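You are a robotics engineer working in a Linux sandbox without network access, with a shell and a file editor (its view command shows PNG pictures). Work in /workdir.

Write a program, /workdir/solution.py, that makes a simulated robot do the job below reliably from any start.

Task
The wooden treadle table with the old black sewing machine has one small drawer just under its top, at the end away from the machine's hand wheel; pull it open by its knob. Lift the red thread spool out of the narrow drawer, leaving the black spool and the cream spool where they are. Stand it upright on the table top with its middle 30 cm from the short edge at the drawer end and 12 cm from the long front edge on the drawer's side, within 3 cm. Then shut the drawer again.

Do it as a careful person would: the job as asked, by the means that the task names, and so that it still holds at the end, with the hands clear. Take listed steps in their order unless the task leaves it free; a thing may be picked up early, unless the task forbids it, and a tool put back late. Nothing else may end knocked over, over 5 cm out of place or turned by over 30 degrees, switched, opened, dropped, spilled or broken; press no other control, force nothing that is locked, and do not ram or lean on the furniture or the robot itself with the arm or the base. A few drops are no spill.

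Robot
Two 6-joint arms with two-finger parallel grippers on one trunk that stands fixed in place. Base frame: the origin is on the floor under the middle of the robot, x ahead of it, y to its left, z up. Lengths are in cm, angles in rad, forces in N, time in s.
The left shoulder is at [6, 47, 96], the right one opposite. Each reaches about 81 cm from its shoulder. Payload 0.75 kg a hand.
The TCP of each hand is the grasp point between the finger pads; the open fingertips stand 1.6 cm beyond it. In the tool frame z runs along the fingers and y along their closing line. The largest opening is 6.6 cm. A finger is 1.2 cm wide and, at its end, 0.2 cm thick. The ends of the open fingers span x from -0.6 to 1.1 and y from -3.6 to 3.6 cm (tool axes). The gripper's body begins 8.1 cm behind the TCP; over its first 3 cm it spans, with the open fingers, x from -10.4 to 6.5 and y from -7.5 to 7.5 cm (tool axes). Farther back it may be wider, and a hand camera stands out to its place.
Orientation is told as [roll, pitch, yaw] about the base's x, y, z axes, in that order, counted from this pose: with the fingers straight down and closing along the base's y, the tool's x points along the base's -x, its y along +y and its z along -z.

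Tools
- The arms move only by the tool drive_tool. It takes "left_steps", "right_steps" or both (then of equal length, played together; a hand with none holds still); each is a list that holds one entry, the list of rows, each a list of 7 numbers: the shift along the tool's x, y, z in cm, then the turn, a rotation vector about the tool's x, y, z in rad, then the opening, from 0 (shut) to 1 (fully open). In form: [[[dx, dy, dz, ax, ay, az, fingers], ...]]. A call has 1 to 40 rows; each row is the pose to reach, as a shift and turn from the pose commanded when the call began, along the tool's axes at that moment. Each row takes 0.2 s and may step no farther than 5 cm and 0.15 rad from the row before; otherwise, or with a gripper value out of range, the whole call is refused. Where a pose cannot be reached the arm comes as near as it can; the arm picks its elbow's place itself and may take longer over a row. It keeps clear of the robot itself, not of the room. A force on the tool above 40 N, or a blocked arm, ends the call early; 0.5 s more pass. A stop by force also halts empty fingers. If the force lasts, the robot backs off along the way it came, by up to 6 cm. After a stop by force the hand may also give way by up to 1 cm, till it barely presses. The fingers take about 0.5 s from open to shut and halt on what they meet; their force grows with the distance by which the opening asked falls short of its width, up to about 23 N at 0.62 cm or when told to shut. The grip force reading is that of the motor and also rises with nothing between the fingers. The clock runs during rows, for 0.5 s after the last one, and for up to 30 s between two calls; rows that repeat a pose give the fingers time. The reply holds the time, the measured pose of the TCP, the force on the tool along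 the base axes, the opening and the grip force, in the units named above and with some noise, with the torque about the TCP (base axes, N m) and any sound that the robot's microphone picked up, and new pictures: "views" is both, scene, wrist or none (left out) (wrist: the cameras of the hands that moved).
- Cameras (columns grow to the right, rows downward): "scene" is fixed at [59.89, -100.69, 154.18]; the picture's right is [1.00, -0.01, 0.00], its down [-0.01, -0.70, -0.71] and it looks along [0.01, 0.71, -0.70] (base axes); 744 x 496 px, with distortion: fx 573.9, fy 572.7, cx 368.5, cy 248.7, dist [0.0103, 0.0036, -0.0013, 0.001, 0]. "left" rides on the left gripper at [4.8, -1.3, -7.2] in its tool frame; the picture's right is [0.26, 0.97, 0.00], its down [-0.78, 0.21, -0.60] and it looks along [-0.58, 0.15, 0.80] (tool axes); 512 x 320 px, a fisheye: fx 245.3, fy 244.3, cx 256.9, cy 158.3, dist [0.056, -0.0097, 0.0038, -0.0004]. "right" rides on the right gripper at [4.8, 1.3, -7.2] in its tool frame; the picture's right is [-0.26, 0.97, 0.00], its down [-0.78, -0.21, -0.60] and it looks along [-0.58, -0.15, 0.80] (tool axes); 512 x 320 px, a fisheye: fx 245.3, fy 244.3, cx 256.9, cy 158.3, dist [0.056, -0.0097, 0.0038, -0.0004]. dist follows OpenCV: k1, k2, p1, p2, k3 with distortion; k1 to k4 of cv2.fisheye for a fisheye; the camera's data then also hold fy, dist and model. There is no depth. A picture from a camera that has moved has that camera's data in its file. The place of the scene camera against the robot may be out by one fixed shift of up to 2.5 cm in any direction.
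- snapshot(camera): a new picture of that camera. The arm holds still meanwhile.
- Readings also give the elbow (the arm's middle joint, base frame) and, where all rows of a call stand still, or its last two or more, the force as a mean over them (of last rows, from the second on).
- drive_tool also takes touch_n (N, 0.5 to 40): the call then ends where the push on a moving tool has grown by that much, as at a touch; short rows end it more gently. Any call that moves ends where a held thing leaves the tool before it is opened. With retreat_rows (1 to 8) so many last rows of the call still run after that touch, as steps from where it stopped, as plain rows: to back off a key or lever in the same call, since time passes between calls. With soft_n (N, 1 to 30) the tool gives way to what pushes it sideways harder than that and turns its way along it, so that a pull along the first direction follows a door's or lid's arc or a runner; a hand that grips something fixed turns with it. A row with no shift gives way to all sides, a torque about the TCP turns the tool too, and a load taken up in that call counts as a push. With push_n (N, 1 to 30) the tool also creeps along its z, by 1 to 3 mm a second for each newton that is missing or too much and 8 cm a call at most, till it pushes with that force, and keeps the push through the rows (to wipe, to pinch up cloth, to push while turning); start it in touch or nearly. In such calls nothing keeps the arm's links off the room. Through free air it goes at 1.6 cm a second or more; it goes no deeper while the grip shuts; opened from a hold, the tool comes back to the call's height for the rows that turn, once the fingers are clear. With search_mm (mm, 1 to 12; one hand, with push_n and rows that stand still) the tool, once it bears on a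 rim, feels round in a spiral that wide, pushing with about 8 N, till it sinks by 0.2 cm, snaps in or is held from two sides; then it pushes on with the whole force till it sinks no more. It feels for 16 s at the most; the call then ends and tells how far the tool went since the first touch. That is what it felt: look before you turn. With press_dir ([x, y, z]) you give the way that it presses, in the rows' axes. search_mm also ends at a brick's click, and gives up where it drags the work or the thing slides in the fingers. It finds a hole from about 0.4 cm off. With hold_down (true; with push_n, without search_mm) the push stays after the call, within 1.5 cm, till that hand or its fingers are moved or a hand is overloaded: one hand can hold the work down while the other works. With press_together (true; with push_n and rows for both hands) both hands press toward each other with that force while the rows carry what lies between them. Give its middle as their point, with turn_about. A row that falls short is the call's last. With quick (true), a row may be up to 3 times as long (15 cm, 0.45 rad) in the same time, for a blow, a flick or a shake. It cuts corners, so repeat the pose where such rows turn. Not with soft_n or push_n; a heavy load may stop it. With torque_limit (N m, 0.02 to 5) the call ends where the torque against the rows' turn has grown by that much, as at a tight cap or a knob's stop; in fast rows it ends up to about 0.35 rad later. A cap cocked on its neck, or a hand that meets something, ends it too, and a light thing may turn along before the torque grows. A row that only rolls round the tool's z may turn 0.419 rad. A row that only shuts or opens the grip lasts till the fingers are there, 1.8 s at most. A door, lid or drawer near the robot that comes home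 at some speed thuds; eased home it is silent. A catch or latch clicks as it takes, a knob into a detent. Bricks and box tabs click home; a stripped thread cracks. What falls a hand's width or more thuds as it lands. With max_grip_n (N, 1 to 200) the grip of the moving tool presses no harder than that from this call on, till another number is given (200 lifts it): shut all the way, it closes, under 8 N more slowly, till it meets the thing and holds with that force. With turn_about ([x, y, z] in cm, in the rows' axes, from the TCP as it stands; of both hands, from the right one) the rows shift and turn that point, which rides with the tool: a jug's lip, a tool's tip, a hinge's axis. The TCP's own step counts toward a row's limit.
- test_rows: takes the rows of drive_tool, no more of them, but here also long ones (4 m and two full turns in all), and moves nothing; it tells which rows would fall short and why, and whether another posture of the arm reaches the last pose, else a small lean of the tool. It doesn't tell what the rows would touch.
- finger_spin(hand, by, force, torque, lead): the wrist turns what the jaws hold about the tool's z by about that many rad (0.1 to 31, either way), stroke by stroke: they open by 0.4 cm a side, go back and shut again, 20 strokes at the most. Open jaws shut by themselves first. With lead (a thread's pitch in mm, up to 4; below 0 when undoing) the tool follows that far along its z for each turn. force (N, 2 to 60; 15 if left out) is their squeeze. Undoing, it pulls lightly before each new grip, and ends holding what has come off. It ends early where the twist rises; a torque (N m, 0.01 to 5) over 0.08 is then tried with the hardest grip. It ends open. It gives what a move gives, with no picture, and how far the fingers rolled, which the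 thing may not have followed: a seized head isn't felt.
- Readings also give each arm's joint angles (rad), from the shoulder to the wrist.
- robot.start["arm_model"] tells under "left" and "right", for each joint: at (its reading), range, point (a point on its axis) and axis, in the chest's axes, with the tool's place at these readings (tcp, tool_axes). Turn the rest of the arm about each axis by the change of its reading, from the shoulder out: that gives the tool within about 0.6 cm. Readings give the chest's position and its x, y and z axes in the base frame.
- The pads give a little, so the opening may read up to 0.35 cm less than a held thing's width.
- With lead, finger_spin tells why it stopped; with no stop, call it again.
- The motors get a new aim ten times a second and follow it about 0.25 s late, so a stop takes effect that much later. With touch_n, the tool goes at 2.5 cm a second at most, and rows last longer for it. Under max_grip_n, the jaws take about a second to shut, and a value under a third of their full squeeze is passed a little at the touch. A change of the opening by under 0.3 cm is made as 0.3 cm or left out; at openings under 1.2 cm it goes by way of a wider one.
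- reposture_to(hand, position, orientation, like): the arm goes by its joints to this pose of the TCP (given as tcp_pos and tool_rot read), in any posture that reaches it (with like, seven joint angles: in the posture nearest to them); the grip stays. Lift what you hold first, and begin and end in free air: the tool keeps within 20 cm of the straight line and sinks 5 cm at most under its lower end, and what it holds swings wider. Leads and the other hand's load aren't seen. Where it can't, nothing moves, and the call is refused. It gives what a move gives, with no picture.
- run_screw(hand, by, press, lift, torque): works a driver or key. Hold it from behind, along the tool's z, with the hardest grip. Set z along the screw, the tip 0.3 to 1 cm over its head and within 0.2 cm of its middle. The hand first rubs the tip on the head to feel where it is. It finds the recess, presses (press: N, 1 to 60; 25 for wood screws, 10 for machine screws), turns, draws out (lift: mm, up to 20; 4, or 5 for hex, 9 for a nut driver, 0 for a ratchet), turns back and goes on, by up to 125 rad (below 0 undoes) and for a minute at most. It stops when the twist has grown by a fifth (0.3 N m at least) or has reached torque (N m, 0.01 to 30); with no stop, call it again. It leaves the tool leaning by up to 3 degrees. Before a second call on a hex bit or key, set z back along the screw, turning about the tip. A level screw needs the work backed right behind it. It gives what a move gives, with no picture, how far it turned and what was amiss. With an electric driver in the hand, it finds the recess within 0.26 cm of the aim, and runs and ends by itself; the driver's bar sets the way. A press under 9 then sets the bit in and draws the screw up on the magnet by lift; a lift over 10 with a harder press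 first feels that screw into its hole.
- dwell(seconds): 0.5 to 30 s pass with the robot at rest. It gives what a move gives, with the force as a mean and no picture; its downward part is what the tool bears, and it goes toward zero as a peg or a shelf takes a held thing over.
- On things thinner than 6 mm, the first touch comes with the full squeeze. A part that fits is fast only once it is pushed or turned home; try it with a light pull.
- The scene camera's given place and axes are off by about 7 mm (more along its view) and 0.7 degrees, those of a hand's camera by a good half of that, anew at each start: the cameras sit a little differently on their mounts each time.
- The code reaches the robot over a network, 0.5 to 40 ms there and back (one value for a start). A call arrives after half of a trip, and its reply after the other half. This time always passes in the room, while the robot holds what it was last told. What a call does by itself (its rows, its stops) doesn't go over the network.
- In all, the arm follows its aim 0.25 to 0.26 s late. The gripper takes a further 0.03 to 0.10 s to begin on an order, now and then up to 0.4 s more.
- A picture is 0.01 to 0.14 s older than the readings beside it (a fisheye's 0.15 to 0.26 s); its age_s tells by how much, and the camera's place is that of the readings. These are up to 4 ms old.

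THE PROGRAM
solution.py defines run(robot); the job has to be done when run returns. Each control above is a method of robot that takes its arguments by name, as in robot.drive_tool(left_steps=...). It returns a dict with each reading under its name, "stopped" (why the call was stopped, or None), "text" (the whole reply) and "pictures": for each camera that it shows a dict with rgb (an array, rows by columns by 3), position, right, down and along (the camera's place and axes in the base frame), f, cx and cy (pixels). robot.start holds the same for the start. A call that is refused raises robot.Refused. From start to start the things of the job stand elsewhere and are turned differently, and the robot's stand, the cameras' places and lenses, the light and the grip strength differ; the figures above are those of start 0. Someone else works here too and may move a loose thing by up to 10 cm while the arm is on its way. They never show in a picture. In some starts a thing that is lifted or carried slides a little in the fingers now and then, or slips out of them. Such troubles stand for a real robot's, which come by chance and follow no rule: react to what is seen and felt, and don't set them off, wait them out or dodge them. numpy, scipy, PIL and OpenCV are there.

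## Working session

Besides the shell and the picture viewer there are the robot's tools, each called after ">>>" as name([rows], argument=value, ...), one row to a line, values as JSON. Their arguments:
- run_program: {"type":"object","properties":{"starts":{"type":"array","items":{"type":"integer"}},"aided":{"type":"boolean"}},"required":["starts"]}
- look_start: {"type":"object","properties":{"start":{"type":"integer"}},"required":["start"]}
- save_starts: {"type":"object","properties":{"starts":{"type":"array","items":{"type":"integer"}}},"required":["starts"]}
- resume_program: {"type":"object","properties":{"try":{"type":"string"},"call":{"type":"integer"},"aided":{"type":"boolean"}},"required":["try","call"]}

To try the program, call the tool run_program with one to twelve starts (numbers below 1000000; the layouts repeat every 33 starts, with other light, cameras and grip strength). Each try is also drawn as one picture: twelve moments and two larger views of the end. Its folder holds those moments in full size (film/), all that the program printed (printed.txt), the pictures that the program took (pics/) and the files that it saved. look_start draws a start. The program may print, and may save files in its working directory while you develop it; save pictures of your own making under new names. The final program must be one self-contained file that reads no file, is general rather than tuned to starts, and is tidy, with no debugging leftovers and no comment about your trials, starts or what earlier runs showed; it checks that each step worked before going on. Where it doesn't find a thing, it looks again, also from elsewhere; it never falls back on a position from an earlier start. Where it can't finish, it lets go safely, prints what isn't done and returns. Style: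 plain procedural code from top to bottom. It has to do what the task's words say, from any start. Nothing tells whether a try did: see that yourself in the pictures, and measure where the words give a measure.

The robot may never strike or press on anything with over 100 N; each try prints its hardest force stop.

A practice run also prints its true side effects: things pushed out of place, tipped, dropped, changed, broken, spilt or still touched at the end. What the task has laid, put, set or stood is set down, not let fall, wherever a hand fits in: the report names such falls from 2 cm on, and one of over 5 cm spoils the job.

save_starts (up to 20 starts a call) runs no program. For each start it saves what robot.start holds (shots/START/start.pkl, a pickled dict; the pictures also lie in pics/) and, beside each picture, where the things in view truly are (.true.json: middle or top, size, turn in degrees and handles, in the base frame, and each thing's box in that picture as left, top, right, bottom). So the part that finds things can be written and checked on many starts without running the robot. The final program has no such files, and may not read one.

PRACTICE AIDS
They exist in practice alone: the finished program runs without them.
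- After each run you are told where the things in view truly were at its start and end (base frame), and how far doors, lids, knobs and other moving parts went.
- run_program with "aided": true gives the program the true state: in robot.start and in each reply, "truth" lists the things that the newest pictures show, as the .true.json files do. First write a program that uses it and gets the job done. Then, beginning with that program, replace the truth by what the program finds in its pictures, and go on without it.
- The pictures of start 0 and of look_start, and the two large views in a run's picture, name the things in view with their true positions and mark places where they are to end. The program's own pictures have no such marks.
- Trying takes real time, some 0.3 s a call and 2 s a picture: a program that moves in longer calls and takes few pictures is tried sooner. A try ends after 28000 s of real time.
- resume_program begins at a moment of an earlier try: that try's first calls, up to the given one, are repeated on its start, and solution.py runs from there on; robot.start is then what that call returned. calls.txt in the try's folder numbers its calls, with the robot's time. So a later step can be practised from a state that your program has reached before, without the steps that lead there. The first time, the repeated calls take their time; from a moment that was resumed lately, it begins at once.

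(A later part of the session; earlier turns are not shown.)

View /workdir/runs/073_start742/film.png

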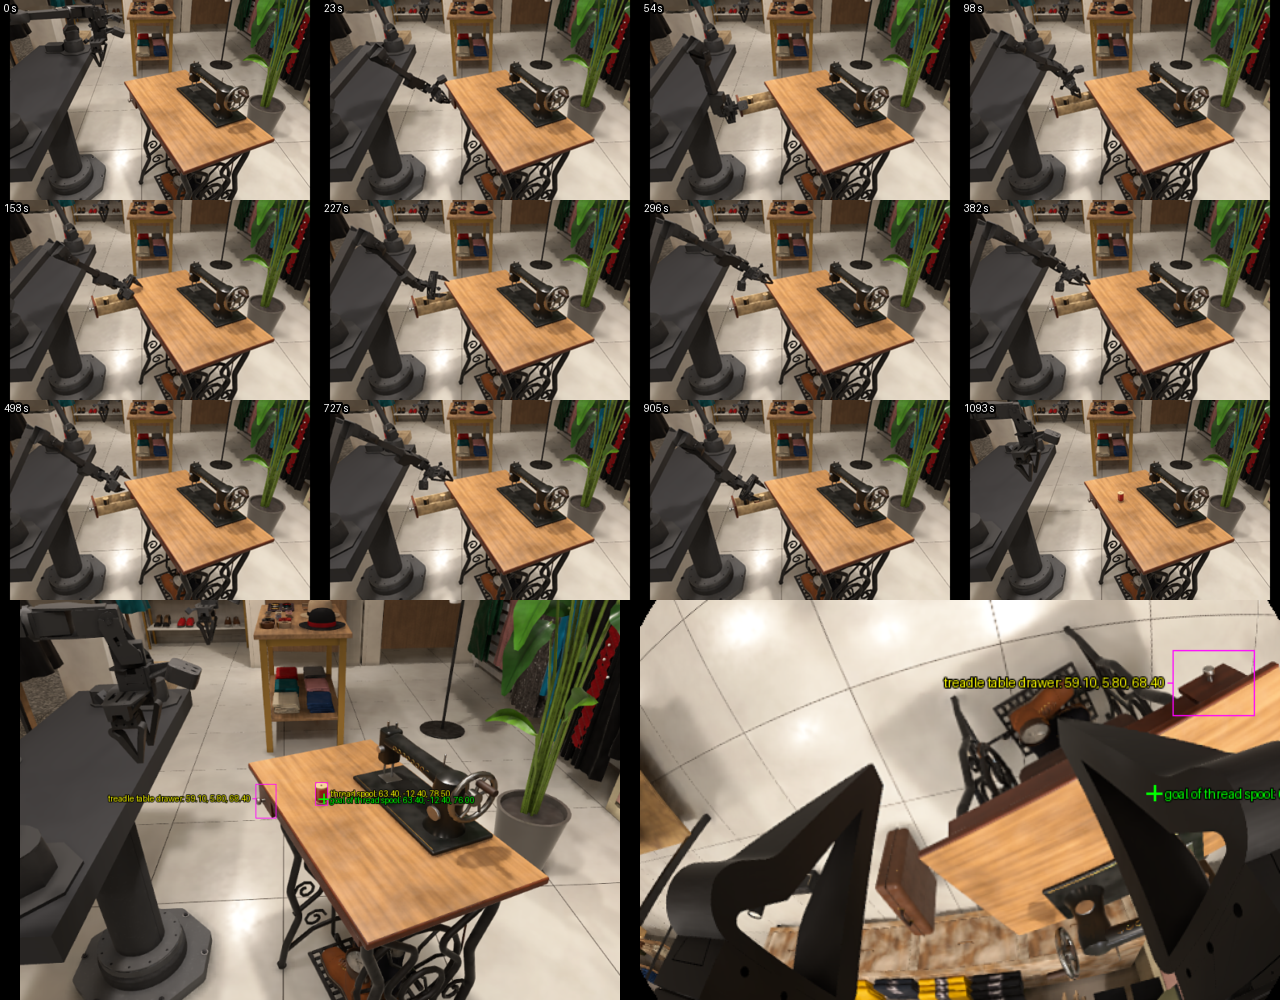

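```bash
cd /workdir && cat > tr3.py <<'E'
import sys,re,glob,numpy as np
rows=[]
for d in sorted(glob.glob('runs/0*')):
    r=d[5:]
    if int(r[:3])<int(sys.argv[1]): continue
    try: L=open(d+'/notes.txt').read().split('\n')
    except: continue
    st=None; pend=None
    for l in L:
        if 'standing' in l:
            f=[eval(x) for x in re.findall(r'\[[^\]]*,[^\]]*\]',l)]
            if not f: continue
            red=max(f,key=lambda x:x[3])
            if red[3]<4: st=None; pend=None; continue
            oth=[x for x in f if x is not red and x[2]>20]
            near=min(oth,key=lambda x:np.hypot(x[0]-red[0],x[1]-red[1])) if oth else None
            if pend and pend['pressed']:
                n2=min(oth,key=lambda x:np.hypot(x[0]-pend['near'][0],x[1]-pend['near'][1])) if oth and pend['near'] else None
                rows.append((r,pend,red,n2))
            pend=None; st=(red,near)
        elif 'coax choice' in l and st:
            p=l.split(None,6); pend=dict(arm=p[3][0],lee=float(p[4]),row=eval(p[6]),red=st[0],near=st[1],pressed=False,notes=[])
        elif pend and ('pressed' in l or 'dragged' in l) and 'TRUE' not in l:
            pend['pressed']=True; pend['notes'].append(eval(re.findall(r'\[[^\]]*,[^\]]*\]',l)[0]))
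out=[]
for r,p,red,n2 in rows:
    if len(p['row'])!=9 or p['red'][0]<0: continue
    lay=int(r.split('start')[1])%33
    dn=(n2[0]-p['near'][0]) if n2 else np.nan
    out.append((lay,p['row'][2],f"{r[:3]} L{lay} {p['arm']} red {p['red'][0]:.1f},{p['red'][1]:.1f} nb {p['near'][0]:.1f},{p['near'][1]:.1f} lee {p['lee']:.2f} h{p['row'][0]:.0f} p{p['row'][1]:.0f} s{p['row'][2]:.0f} d{p['row'][3]:.2f} b{p['row'][4]:.2f} L{p['row'][5]:.2f} a{p['row'][6]:.2f} sl{p['row'][7]:.0f} v{p['row'][8]:.0f} => red {red[0]-p['red'][0]:+.2f} nb {dn:+.2f} off {p['notes'][-1]}"))
for o in sorted(out): print(o[2].replace(', ',','))
E
python3 tr3.py 69
```

```text
073 L4 l red 4.9,-8.5 nb -7.7,-13.8 lee 0.30 h9 p61 s-92 d1.26 b1.35 L0.83 a0.63 sl16 v3 => red -0.72 nb +0.03 off [-0.08,0.05,-0.37]
069 L4 l red 6.4,-8.6 nb -6.6,-13.8 lee 0.11 h7 p61 s-90 d1.37 b0.82 L0.78 a0.60 sl23 v-13 => red -0.42 nb -0.05 off [0.06,0.01,-0.32]
069 L4 l red 3.5,-8.4 nb -7.6,-13.8 lee 0.30 h17 p58 s-90 d1.11 b1.16 L1.20 a0.61 sl24 v-3 => red -1.32 nb +0.03 off [0.13,-0.03,-0.11]
073 L4 l red 5.8,-8.5 nb 4.5,-13.7 lee 0.30 h5 p60 s-89 d1.25 b0.76 L0.83 a0.59 sl21 v7 => red -0.88 nb -12.24 off [-0.08,0.07,-0.34]
069 L4 l red 5.7,-8.5 nb 4.5,-13.8 lee 0.30 h5 p60 s-88 d1.25 b0.73 L0.77 a0.54 sl22 v-3 => red -0.70 nb +0.74 off [-0.03,-0.02,-0.21]
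069 L4 l red 5.0,-8.4 nb 5.3,-13.9 lee 0.32 h5 p61 s86 d1.25 b1.02 L0.63 a0.65 sl24 v-4 => red -0.61 nb -12.83 off [-0.06,-0.06,-0.3]
073 L4 l red 3.1,-8.5 nb -7.7,-13.8 lee 0.30 h11 p58 s88 d1.09 b1.21 L1.30 a0.70 sl26 v-20 => red -1.30 nb +0.00 off [0.08,0.06,-0.04]
073 L4 l red 4.2,-8.4 nb -7.7,-13.8 lee 0.30 h2 p58 s89 d1.11 b0.86 L0.98 a0.61 sl13 v7 => red -1.07 nb +0.00 off [0.25,-0.08,0.06]
069 L4 l red 3.4,-8.3 nb -6.7,-13.8 lee 0.30 h9 p58 s89 d1.10 b1.12 L1.23 a0.79 sl26 v3 => red -1.20 nb +0.10 off [0.24,-0.03,0.19]
069 L4 l red 5.5,-8.4 nb -6.7,-13.8 lee 0.16 h-1 p58 s89 d1.25 b0.65 L0.80 a0.66 sl16 v-6 => red -0.98 nb +0.06 off [-0.15,-0.24,-0.22]
069 L4 l red 4.4,-8.4 nb -7.6,-13.8 lee 0.26 h5 p58 s90 d1.15 b1.00 L1.14 a0.68 sl25 v8 => red -0.95 nb +0.00 off [-0.19,-0.03,-0.17]
069 L4 l red 4.5,-8.5 nb -6.7,-13.8 lee 0.25 h6 p58 s90 d1.16 b0.99 L1.13 a0.72 sl12 v-10 => red -1.09 nb -0.05 off [0.15,-0.07,0.01]
069 L4 l red 5.9,-8.4 nb -6.7,-13.8 lee 0.21 h8 p60 s91 d1.34 b0.86 L0.60 a0.60 sl22 v1 => red -0.48 nb -0.06 off [0.05,-0.15,-0.31]
073 L12 r red 5.8,-8.6 nb 5.2,-14.1 lee 0.16 h8 p61 s88 d1.25 b0.73 L0.68 a0.61 sl19 v-10 => red -0.72 nb -12.25 off [-0.21,-0.14,-0.19]
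069 L12 r red 3.3,-8.4 nb -7.8,-14.2 lee 0.30 h10 p58 s89 d1.10 b1.18 L1.28 a0.66 sl20 v11 => red -1.35 nb +0.04 off [-0.02,-0.1,-0.15]
073 L12 r red 3.4,-8.3 nb -7.0,-14.1 lee 0.30 h11 p58 s89 d1.10 b1.21 L1.29 a0.71 sl20 v-10 => red -1.39 nb -0.01 off [-0.05,-0.14,-0.16]
071 L12 r red 5.7,-8.5 nb 5.2,-14.1 lee 0.17 h8 p61 s89 d1.22 b0.80 L0.66 a0.63 sl22 v-13 => red -0.56 nb +0.13 off [0.01,-0.19,-0.32]
069 L12 r red 5.9,-8.5 nb -6.7,-14.1 lee 0.12 h8 p61 s90 d1.25 b0.81 L0.69 a0.66 sl22 v-13 => red -0.43 nb -0.99 off [-0.02,-0.1,-0.29]
071 L12 r red 3.7,-8.4 nb 5.3,-14.3 lee 0.30 h10 p58 s90 d1.10 b1.13 L1.24 a0.68 sl13 v-6 => red -1.27 nb -12.54 off [-0.03,-0.07,-0.19]
071 L12 r red 4.7,-8.4 nb 5.4,-14.2 lee 0.23 h5 p58 s90 d1.18 b0.87 L1.01 a0.73 sl24 v16 => red -1.04 nb -0.02 off [0.06,-0.01,-0.0]
069 L12 r red 3.1,-8.4 nb -7.2,-14.1 lee 0.30 h9 p58 s90 d1.10 b1.09 L1.21 a0.74 sl30 v-3 => red -1.41 nb +0.23 off [0.02,0.03,0.01]
073 L12 r red 5.6,-8.6 nb 5.3,-14.0 lee 0.13 h6 p61 s90 d1.25 b0.83 L0.68 a0.60 sl21 v-12 => red -0.51 nb -12.32 off [-0.12,-0.04,-0.33]
073 L12 r red 5.1,-8.5 nb -7.0,-14.1 lee 0.22 h1 p58 s90 d1.19 b0.77 L0.91 a0.66 sl14 v-7 => red -0.80 nb +0.04 off [-0.07,0.1,-0.14]
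073 L12 r red 3.3,-8.4 nb -7.8,-14.1 lee 0.30 h10 p58 s90 d1.11 b1.13 L1.23 a0.63 sl13 v-19 => red -1.36 nb -0.59 off [0.06,-0.06,-0.08]
073 L12 r red 4.4,-8.4 nb -7.0,-14.1 lee 0.28 h7 p58 s90 d1.13 b0.89 L1.04 a0.62 sl16 v1 => red -0.96 nb -0.03 off [-0.05,-0.03,-0.04]
069 L12 r red 4.0,-8.4 nb -7.2,-14.0 lee 0.29 h8 p58 s90 d1.11 b1.06 L1.19 a0.62 sl17 v13 => red -0.96 nb +0.02 off [-0.09,-0.08,-0.25]
069 L12 r red 4.4,-8.4 nb -7.7,-14.2 lee 0.28 h6 p58 s90 d1.13 b1.00 L1.15 a0.64 sl24 v-1 => red -1.04 nb -0.05 off [-0.24,0.0,-0.21]
073 L12 r red 4.3,-8.4 nb 5.5,-14.2 lee 0.28 h7 p58 s90 d1.12 b0.97 L1.08 a0.80 sl20 v-12 => red -0.95 nb -13.33 off [-0.19,-0.02,-0.12]
073 L12 r red 5.0,-8.4 nb -7.0,-14.1 lee 0.26 h10 p60 s92 d1.28 b1.38 L0.61 a0.63 sl21 v-15 => red -0.66 nb +0.02 off [0.12,-0.06,-0.07]
069 L12 r red 5.1,-8.4 nb 5.6,-14.3 lee 0.16 h6 p57 s92 d1.22 b0.82 L0.97 a0.64 sl11 v-2 => red -1.07 nb -12.77 off [-0.04,-0.09,-0.22]
071 L12 r red 5.1,-8.3 nb 5.3,-14.3 lee 0.30 h10 p60 s92 d1.25 b1.19 L0.60 a0.61 sl21 v0 => red -0.40 nb +0.01 off [0.07,-0.1,-0.27]
069 L12 r red 5.5,-8.2 nb -7.7,-14.2 lee 0.30 h10 p60 s92 d1.25 b0.87 L0.91 a0.64 sl22 v-0 => red -1.13 nb -0.02 off [-0.08,0.02,-0.21]
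069 L12 r red 5.7,-8.5 nb -7.0,-14.1 lee 0.19 h10 p59 s93 d1.27 b0.59 L0.61 a0.60 sl21 v-12 => red -0.58 nb -0.20 off [0.19,-0.04,-0.15]
073 L16 r red 4.8,-8.4 nb -1.9,-8.5 lee -0.03 h13 p63 s-110 d1.25 b0.91 L0.87 a0.74 sl16 v5 => red -0.09 nb -0.66 off [0.43,-0.44,0.21]
073 L16 r red 4.6,-8.4 nb -1.2,-8.4 lee -0.02 h13 p63 s-109 d1.25 b1.07 L0.98 a0.79 sl22 v-17 => red +0.31 nb -0.61 off [0.45,-0.6,0.18]
073 L16 r red 4.6,-8.4 nb -1.4,-8.4 lee 0.00 h14 p63 s-109 d1.26 b1.07 L1.02 a0.66 sl25 v-8 => red -0.07 nb -0.38 off [0.38,-0.24,0.35]
073 L16 r red 4.2,-8.5 nb -2.9,-8.7 lee -0.02 h17 p61 s-108 d1.20 b0.67 L0.60 a0.63 sl18 v-4 => red -0.70 nb -0.09 off [0.11,-0.0,-0.05]
073 L16 r red 5.0,-8.8 nb -1.1,-8.5 lee -0.11 h13 p62 s-108 d1.33 b1.09 L1.05 a0.51 sl9 v-10 => red +0.51 nb -0.43 off [0.37,-0.4,0.23]
073 L16 r red 4.6,-8.3 nb -1.7,-8.7 lee -0.03 h16 p62 s-107 d1.28 b0.74 L0.63 a0.61 sl18 v-7 => red +0.06 nb -0.31 off [0.56,-0.15,0.13]
073 L16 r red 4.0,-8.5 nb -2.6,-8.6 lee 0.00 h11 p64 s71 d1.25 b1.19 L1.14 a0.54 sl7 v-10 => red +0.15 nb -0.52 off [0.36,-0.25,0.32]
071 L16 r red 4.5,-8.5 nb -1.3,-8.6 lee 0.02 h10 p63 s71 d1.25 b0.70 L0.60 a0.60 sl17 v6 => red +0.12 nb -0.35 off [0.46,-0.33,0.22]
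073 L16 r red 4.9,-8.3 nb -1.8,-8.6 lee -0.03 h11 p64 s72 d1.33 b0.91 L0.89 a0.59 sl14 v-3 => red -0.25 nb -0.66 off [0.32,-0.19,0.24]
073 L16 r red 4.8,-8.4 nb -1.4,-8.7 lee -0.06 h11 p63 s72 d1.36 b0.89 L0.85 a0.61 sl16 v5 => red +0.03 nb -0.45 off [0.26,-0.25,0.18]
073 L16 r red 4.6,-8.4 nb -1.0,-8.5 lee 0.05 h10 p63 s72 d1.25 b0.61 L0.62 a0.66 sl24 v20 => red +0.00 nb -0.19 off [-0.19,0.19,0.06]
073 L16 r red 4.0,-8.2 nb -2.5,-8.7 lee 0.06 h13 p63 s72 d1.25 b1.04 L1.02 a0.60 sl20 v6 => red -0.83 nb -0.38 off [0.21,-0.07,-0.04]
073 L16 r red 3.9,-8.4 nb -2.1,-8.4 lee 0.02 h10 p63 s72 d1.25 b1.17 L1.10 a0.60 sl27 v-11 => red +0.08 nb -0.61 off [0.35,-0.3,0.26]
069 L16 r red 4.5,-8.4 nb -1.5,-8.4 lee 0.06 h10 p63 s72 d1.25 b0.77 L0.77 a0.62 sl17 v-3 => red +0.04 nb -0.32 off [0.28,-0.13,0.43]
071 L16 r red 4.5,-8.5 nb -1.1,-8.4 lee 0.06 h10 p63 s73 d1.25 b0.63 L0.61 a0.59 sl27 v3 => red -0.03 nb -0.12 off [0.25,-0.35,0.2]
073 L16 r red 4.7,-8.4 nb -1.2,-8.4 lee 0.01 h10 p63 s73 d1.25 b0.74 L0.73 a0.66 sl14 v-3 => red +0.14 nb -0.21 off [0.44,-0.45,0.27]
073 L16 r red 3.7,-8.4 nb -2.4,-8.6 lee 0.03 h13 p61 s73 d1.22 b0.92 L0.89 a0.64 sl18 v12 => red -0.89 nb +0.01 off [-0.0,-0.0,-0.06]
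069 L16 r red 3.7,-8.3 nb -2.5,-8.7 lee 0.06 h14 p61 s74 d1.21 b0.81 L0.78 a0.63 sl18 v8 => red -0.89 nb +0.01 off [0.04,-0.1,0.11]
073 L16 r red 3.1,-8.4 nb -2.8,-8.4 lee 0.22 h12 p61 s75 d1.04 b0.90 L0.88 a0.60 sl18 v-9 => red -0.94 nb -0.03 off [0.11,-0.08,-0.19]
069 L16 r red 3.8,-8.4 nb -1.8,-8.4 lee 0.09 h13 p60 s76 d1.18 b0.63 L0.62 a0.61 sl19 v-7 => red -0.71 nb -0.03 off [0.09,-0.02,0.04]
073 L16 r red 3.2,-8.4 nb -3.1,-8.7 lee 0.06 h15 p60 s76 d1.21 b1.13 L1.08 a0.60 sl21 v19 => red -1.09 nb -0.07 off [-0.03,0.04,-0.03]
071 L16 r red 3.8,-8.4 nb -1.6,-8.5 lee 0.14 h12 p60 s76 d1.15 b0.61 L0.60 a0.60 sl14 v-11 => red -0.64 nb -0.15 off [0.16,-0.09,0.02]
073 L16 r red 3.5,-8.4 nb -3.0,-8.5 lee 0.02 h15 p59 s77 d1.25 b1.00 L0.95 a0.64 sl14 v-2 => red -1.12 nb -0.01 off [0.13,-0.09,0.02]
073 L16 r red 4.7,-8.3 nb -2.0,-8.4 lee -0.05 h14 p60 s82 d1.39 b1.49 L1.47 a0.53 sl9 v-7 => red -0.44 nb -0.86 off [0.24,-0.24,0.17]
073 L16 r red 3.1,-8.3 nb -3.2,-8.9 lee 0.30 h16 p54 s95 d0.79 b0.49 L0.60 a0.80 sl17 v20 => red +0.51 nb -0.03 off [-0.37,0.49,-0.1]
073 L16 r red 3.5,-8.4 nb -3.2,-8.8 lee 0.10 h11 p55 s96 d0.95 b0.76 L0.90 a0.66 sl23 v9 => red -1.00 nb -0.56 off [-0.02,-0.0,-0.1]
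073 L16 r red 4.2,-8.4 nb -3.1,-8.7 lee 0.18 h10 p55 s96 d0.97 b0.64 L0.65 a0.64 sl19 v1 => red -0.99 nb +0.01 off [0.02,-0.0,-0.0]
069 L16 r red 4.5,-8.4 nb -1.2,-8.7 lee 0.10 h12 p54 s96 d1.01 b0.51 L0.60 a0.67 sl8 v-10 => red -0.62 nb -0.54 off [0.0,-0.07,0.05]
073 L16 r red 4.7,-8.4 nb -2.5,-8.6 lee 0.03 h11 p55 s96 d1.12 b0.69 L0.71 a0.68 sl19 v7 => red -0.72 nb +0.03 off [0.14,0.06,0.24]
073 L16 r red 5.1,-8.6 nb -1.6,-8.7 lee -0.09 h11 p55 s97 d1.15 b0.47 L0.62 a0.60 sl13 v-8 => red -0.48 nb -0.14 off [-0.06,-0.1,-0.01]
073 L16 r red 5.0,-9.0 nb -1.0,-8.4 lee -0.05 h11 p55 s97 d1.15 b0.50 L0.65 a0.63 sl19 v-12 => red -0.34 nb -0.21 off [0.09,-0.09,0.18]
073 L16 r red 4.0,-8.3 nb -2.7,-8.9 lee 0.13 h9 p55 s97 d0.97 b0.62 L0.71 a0.73 sl24 v-1 => red -0.92 nb -0.47 off [-0.08,-0.05,0.05]
073 L16 r red 4.8,-8.4 nb -2.5,-8.6 lee 0.01 h14 p56 s97 d1.22 b1.16 L0.85 a0.61 sl13 v-1 => red -0.74 nb -0.08 off [0.33,-0.22,0.08]
073 L16 r red 5.0,-8.8 nb -1.1,-8.5 lee -0.04 h10 p54 s97 d1.15 b0.46 L0.62 a0.80 sl27 v12 => red -0.44 nb -0.31 off [0.1,-0.06,0.21]
071 L16 r red 4.6,-8.3 nb -1.6,-8.4 lee 0.00 h18 p56 s97 d1.21 b1.10 L1.18 a0.64 sl24 v-11 => red -0.96 nb +0.00 off [0.26,-0.1,0.12]
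071 L16 r red 5.0,-8.9 nb -1.1,-8.5 lee -0.06 h10 p54 s97 d1.16 b0.58 L0.74 a0.64 sl16 v6 => red -0.47 nb -0.01 off [0.15,-0.14,0.79]
069 L16 r red 5.0,-9.0 nb -1.1,-8.4 lee -0.06 h11 p55 s97 d1.13 b0.61 L0.76 a0.79 sl18 v-11 => red -0.54 nb -0.39 off [-0.02,-0.01,0.04]
073 L16 r red 4.5,-8.4 nb -1.8,-8.7 lee 0.05 h10 p55 s97 d1.06 b0.61 L0.77 a0.79 sl18 v13 => red -0.78 nb -0.65 off [-0.01,0.02,0.11]
073 L16 r red 4.9,-8.8 nb -1.1,-8.4 lee -0.03 h11 p55 s97 d1.13 b0.47 L0.63 a0.80 sl17 v13 => red -0.31 nb -0.44 off [0.08,0.05,0.17]
073 L16 r red 5.1,-8.9 nb -1.0,-8.5 lee -0.05 h11 p55 s97 d1.16 b0.44 L0.60 a0.74 sl27 v-13 => red -0.49 nb +0.01 off [0.01,-0.11,0.13]
069 L16 r red 4.5,-8.3 nb -1.8,-8.8 lee 0.05 h10 p55 s98 d1.05 b0.58 L0.75 a0.61 sl13 v12 => red -0.76 nb -0.74 off [-0.04,-0.06,0.07]
073 L16 r red 4.6,-8.3 nb -1.5,-8.4 lee 0.01 h10 p57 s103 d1.04 b0.51 L0.68 a0.74 sl26 v4 => red -0.68 nb -0.63 off [0.17,-0.04,0.05]
069 L16 r red 4.8,-8.8 nb -1.2,-8.5 lee -0.01 h11 p57 s103 d1.10 b0.47 L0.65 a0.65 sl22 v16 => red -0.36 nb -0.09 off [0.18,-0.13,0.1]
073 L23 l red 4.2,-13.6 nb -1.1,-8.5 lee 0.09 h-2 p53 s-89 d1.00 b0.45 L0.60 a0.80 sl28 v-17 => red -0.56 nb -0.04 off [0.23,0.03,0.06]
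069 L23 l red 4.2,-13.5 nb -1.0,-8.5 lee 0.01 h1 p54 s-86 d1.11 b0.80 L0.96 a0.60 sl25 v-3 => red -0.75 nb -0.48 off [0.14,0.06,0.1]
069 L23 l red 4.2,-13.5 nb -1.0,-8.4 lee -0.00 h1 p55 s-85 d1.12 b0.84 L0.99 a0.65 sl29 v2 => red -0.87 nb -0.33 off [0.12,0.1,0.05]
069 L23 l red 4.2,-13.5 nb -1.0,-8.4 lee 0.06 h4 p55 s-84 d1.08 b0.73 L0.90 a0.62 sl9 v17 => red -0.80 nb +1.06 off [0.16,0.07,0.56]
069 L23 l red 4.2,-13.5 nb -1.0,-8.5 lee -0.00 h1 p55 s-84 d1.12 b0.83 L0.98 a0.60 sl23 v-12 => red -0.92 nb +0.12 off [0.37,0.1,0.72]
069 L23 l red 4.2,-13.5 nb -1.1,-8.5 lee 0.01 h3 p55 s-83 d1.11 b0.81 L0.97 a0.63 sl20 v3 => red -0.70 nb -0.24 off [0.11,0.13,0.0]
069 L23 l red 3.5,-14.3 nb -1.4,-8.5 lee 0.29 h3 p57 s-80 d0.82 b0.46 L0.60 a0.60 sl28 v3 => red -0.69 nb -0.12 off [0.11,0.27,-0.03]
```

```bash
cd /workdir && cat src/c_shape.py && cat full.sh final.sh ed.py rs.sh e13.py
```

```text
# ---------------------------------------------------------------- shapes and room to move

# A finger's cross-sections: tool z, least and greatest x, and its inner and outer face from the pad.
FINGER_SECTIONS = np.array([[-8.1, -2.2, 2.2, 0.8, 2.8], [-6.2, -2.2, 2.2, 0.75, 2.8], [-5.5, -2.75, 2.65, 0.65, 2.85],
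                            [-4.5, -2.6, 2.6, 0.55, 2.8], [-3.5, -2.2, 1.9, 0.45, 2.6], [1.6, -0.2, 0.8, 0.0, 0.28]])
FINGERTIP = np.array([0.3, 0.0, 1.6])
PLATFORM = np.array([[-25.0, -60.5, 78.0], [18.0, 60.5, 83.6]])
TOP = np.array([[0.05, -TABLE_LENGTH, -TOP_THICKNESS], [TABLE_DEPTH, 0.0, 0.0]])
MACHINE = np.array([[23.0, -68.0, 0.0], [41.0, -19.0, 28.0]])


def finger_points():
    points = []
    for z in np.r_[np.arange(1.6, -6, -0.45), -6.6, -7.3, -8.1]:
        low, high, inner, outer = [np.interp(z, FINGER_SECTIONS[:, 0], FINGER_SECTIONS[:, i]) for i in range(1, 5)]
        points += [(x, y, z) for x in np.linspace(low, high, 3 if z > -1.5 else 4) for y in (inner, outer)]
    return np.array(points)


def box_edge_points(low, high, step=1.5):
    ticks = [np.linspace(a, b, int(np.ceil((b - a) / step)) + 1) for a, b in zip(low, high)]
    grid = np.stack(np.meshgrid(*ticks, indexing='ij'), -1).reshape(-1, 3)
    return grid[(np.isclose(grid, low) | np.isclose(grid, high)).sum(1) >= 2]


def body_points(side):
    return np.vstack([box_edge_points((-2.3, -7.55, -11.0), (2.3, 7.55, -8.1)),
                      box_edge_points((-10.6, -2.3, -13.5), (-4.5, 2.3, -9.2), 2.3),
                      box_edge_points((4.1, 1.5 * side - 1.1, -9.1), (6.5, 1.5 * side + 1.1, -6.6)),
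                      box_edge_points((-2.6, -2.6, -22.0), (2.6, 2.6, -10.0), 2.6)])


FINGER = finger_points()
BODY = {'left': body_points(-1), 'right': body_points(1)}


def hand_points(name, opening):
    """Points on the hand's surface at this opening, or at each of several."""
    finger = FINGER + np.multiply.outer(opening, [[0, 0.5, 0]])
    body = np.broadcast_to(BODY[name], finger.shape[:-2] + BODY[name].shape)
    return np.concatenate([finger, finger * [1, -1, 1], body], -2)


def gap_from(*beyond):
    """Signed distance from how far a point is beyond each of a body's square faces."""
    return np.sqrt(sum(np.maximum(b, 0)**2 for b in beyond)) + np.minimum(np.maximum.reduce(beyond), 0)


def box_gap(points, box):
    return gap_from(*[abs(points[..., i] - float(low + high) / 2) - float(high - low) / 2
                      for i, (low, high) in enumerate(box.T)])


def drawer_boxes(pulled, spread=0.0):
    """Panel, front wall, side walls and bottom; spread thickens the side walls outward."""
    v, outer = DRAWER_V, WALL_OUTER + spread
    boxes = np.array([PANEL,
                      [[PANEL[1, 0], v - WALL_OUTER, WALL_BOTTOM], [DRAWER_FRONT, v + WALL_OUTER, WALL_TOP]],
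                      [[PANEL[1, 0], v + WALL_INNER, WALL_BOTTOM], [DRAWER_BACK, v + outer, WALL_TOP]],
                      [[PANEL[1, 0], v - outer, WALL_BOTTOM], [DRAWER_BACK, v - WALL_INNER, WALL_TOP]],
                      [[PANEL[1, 0], v - outer, WALL_BOTTOM - spread], [DRAWER_BACK, v + outer, DRAWER_FLOOR]]])
    return boxes - [pulled, 0, 0]


def level_way(heading):
    return attitude(heading) @ [-1.0, 0, 0]


def heading_of(way):
    return np.degrees(np.arctan2(way[..., 1], way[..., 0]))


def upright(axis):
    return abs(axis[2]) > 0.7


def half_height(axis):
    return SPOOL_HEIGHT / 2 if upright(axis) else SPOOL_RADIUS


def spool_gap(points, spool):
    """A spool is its middle and the direction of its axis."""
    offset = [points[..., i] - float(spool[0][i]) for i in range(3)]
    along = sum(offset[i] * float(spool[1][i]) for i in range(3))
    side = np.sqrt(np.maximum(sum(part**2 for part in offset) - along**2, 0))
    return gap_from(side - SPOOL_RADIUS, abs(along) - SPOOL_HEIGHT / 2)


def spool_points(spool, radius=SPOOL_RADIUS, levels=(-2.5, -1.2, 0, 1.2, 2.5)):
    middle, axis = spool
    across = unit(np.cross(axis, (0.6, 0.7, 0.4)))
    ring = turn(np.linspace(0, 2 * np.pi, 12, endpoint=False)[:, None] * axis) @ across
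    return np.vstack([middle + level * axis + radius * ring for level in levels])


def room_gap(world, points, lid=False):
    """Distance of each set of points from the furniture; with lid the drawer counts as full."""
    points, boxes = points.astype(np.float32), drawer_boxes(world['pulled'], 2.0)
    if lid:
        boxes[-1, :, 1], boxes[-1, 1, 2] = (DRAWER_V - WALL_OUTER, DRAWER_V + WALL_OUTER), WALL_TOP
    rounded = ((TOP + [[0.5], [-0.5]], 0.5), (np.array([KNOB, KNOB]) - [world['pulled'], 0, 0], KNOB_RADIUS))
    gaps = [box_gap(points, box).min(-1) - radius for box, radius in rounded]
    return np.min(gaps + [box_gap(points, box).min(-1) for box in (MACHINE, *boxes)], axis=0)


def spools_gap(points, spools):
    points = points.astype(np.float32)
    return np.min([np.full(points.shape[:-2], 99.0)] + [spool_gap(points, spool).min(-1) for spool in spools], axis=0)


def spread_out(poses, points):
    """Points of the tool at each of these stacked poses."""
    return poses[0][:, None] + points @ np.swapaxes(poses[1], 1, 2)


def platform_gap(name, joints):
    """How far the hand and the forearm are from the robot's own platform."""
    poses = forward(name, joints)
    wrist = poses[0] - HAND_LENGTH * poses[1][..., 2]
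    forearm = forward(name, joints * [1, 1, 1, 0, 0, 0])[1][..., 2]
    gaps = [box_gap(wrist - back * forearm, PLATFORM) - radius for back, radius in ((0, 3.0), (4, 3.2), (8, 4.2))]
    return np.min([box_gap(spread_out(poses, BODY[name]), PLATFORM).min(-1), *gaps], axis=0)


def joint_slack(joints):
    """How far joint angles are from their ends and from a stretched elbow or wrist, roughly in cm."""
    _, shoulder, elbow, twist, bend, spin = joints.T
    return np.min([15 * (1.2 - shoulder), 6 * (elbow - 0.4), 10 * (bend - 0.17), 10 * (2.17 - bend),
                   6 * (3.0 - abs(twist)), 6 * (3.0 - abs(spin))], axis=0)


./mk.sh src/f_spool.py src/f_stroke.py src/g_job.py
#!/bin/bash
cat src/a_base.py src/b_arm.py src/c_shape.py src/d_see.py src/d_spools.py src/e_move.py src/f_spool.py src/f_stroke.py src/g_job.py | grep -v '# DEV$' | python3 -c "
import sys,re
s=sys.stdin.read()
s=re.sub(r'\n{4,}','\n\n\n',s); s=re.sub(r'\n+(# -----)',r'\n\n\n\1',s)
open('solution.py','w').write(s.rstrip()+'\n')"
python3 -c "import solution" && wc -l solution.py && ! grep -n "note(\|keep(\|dev_\|DEV\|pickle\|open(" solution.py
def sub(f,a,b):
    f='/workdir/src/'+f+'.py'; s=open(f).read(); assert s.count(a)==1,(f,a,s.count(a)); open(f,'w').write(s.replace(a,b))
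def swap(f,name,new):
    import re
    f='/workdir/src/'+f+'.py'; s=open(f).read(); m=re.search(r'^def '+name+r'\(.*?\n\n\n',s,re.S|re.M); assert m,name
    open(f,'w').write(s[:m.start()]+(new.strip('\n')+'\n\n\n' if new else '')+s[m.end():])
#!/bin/bash
echo "CASE=('$1',$2); ARGS=${3:-4}; FRESH=${4:-0}" > case.py; ./mk.sh src/f_spool.py src/f_stroke.py src/g_job.py ${5:-e9.py} case.py
def run(robot):
    world = dev_resume(*CASE)
    for arm in world['arms'].values():
        anchor(robot, arm, robot.dwell(seconds=0.5))
    for side in (1, -1):
        find_red(robot, world, side); dev_mark(world)
        name, leeway, gain, kind, row = best_plan(world, plan_stroke); note('coax choice', name, leeway, gain, row)
```

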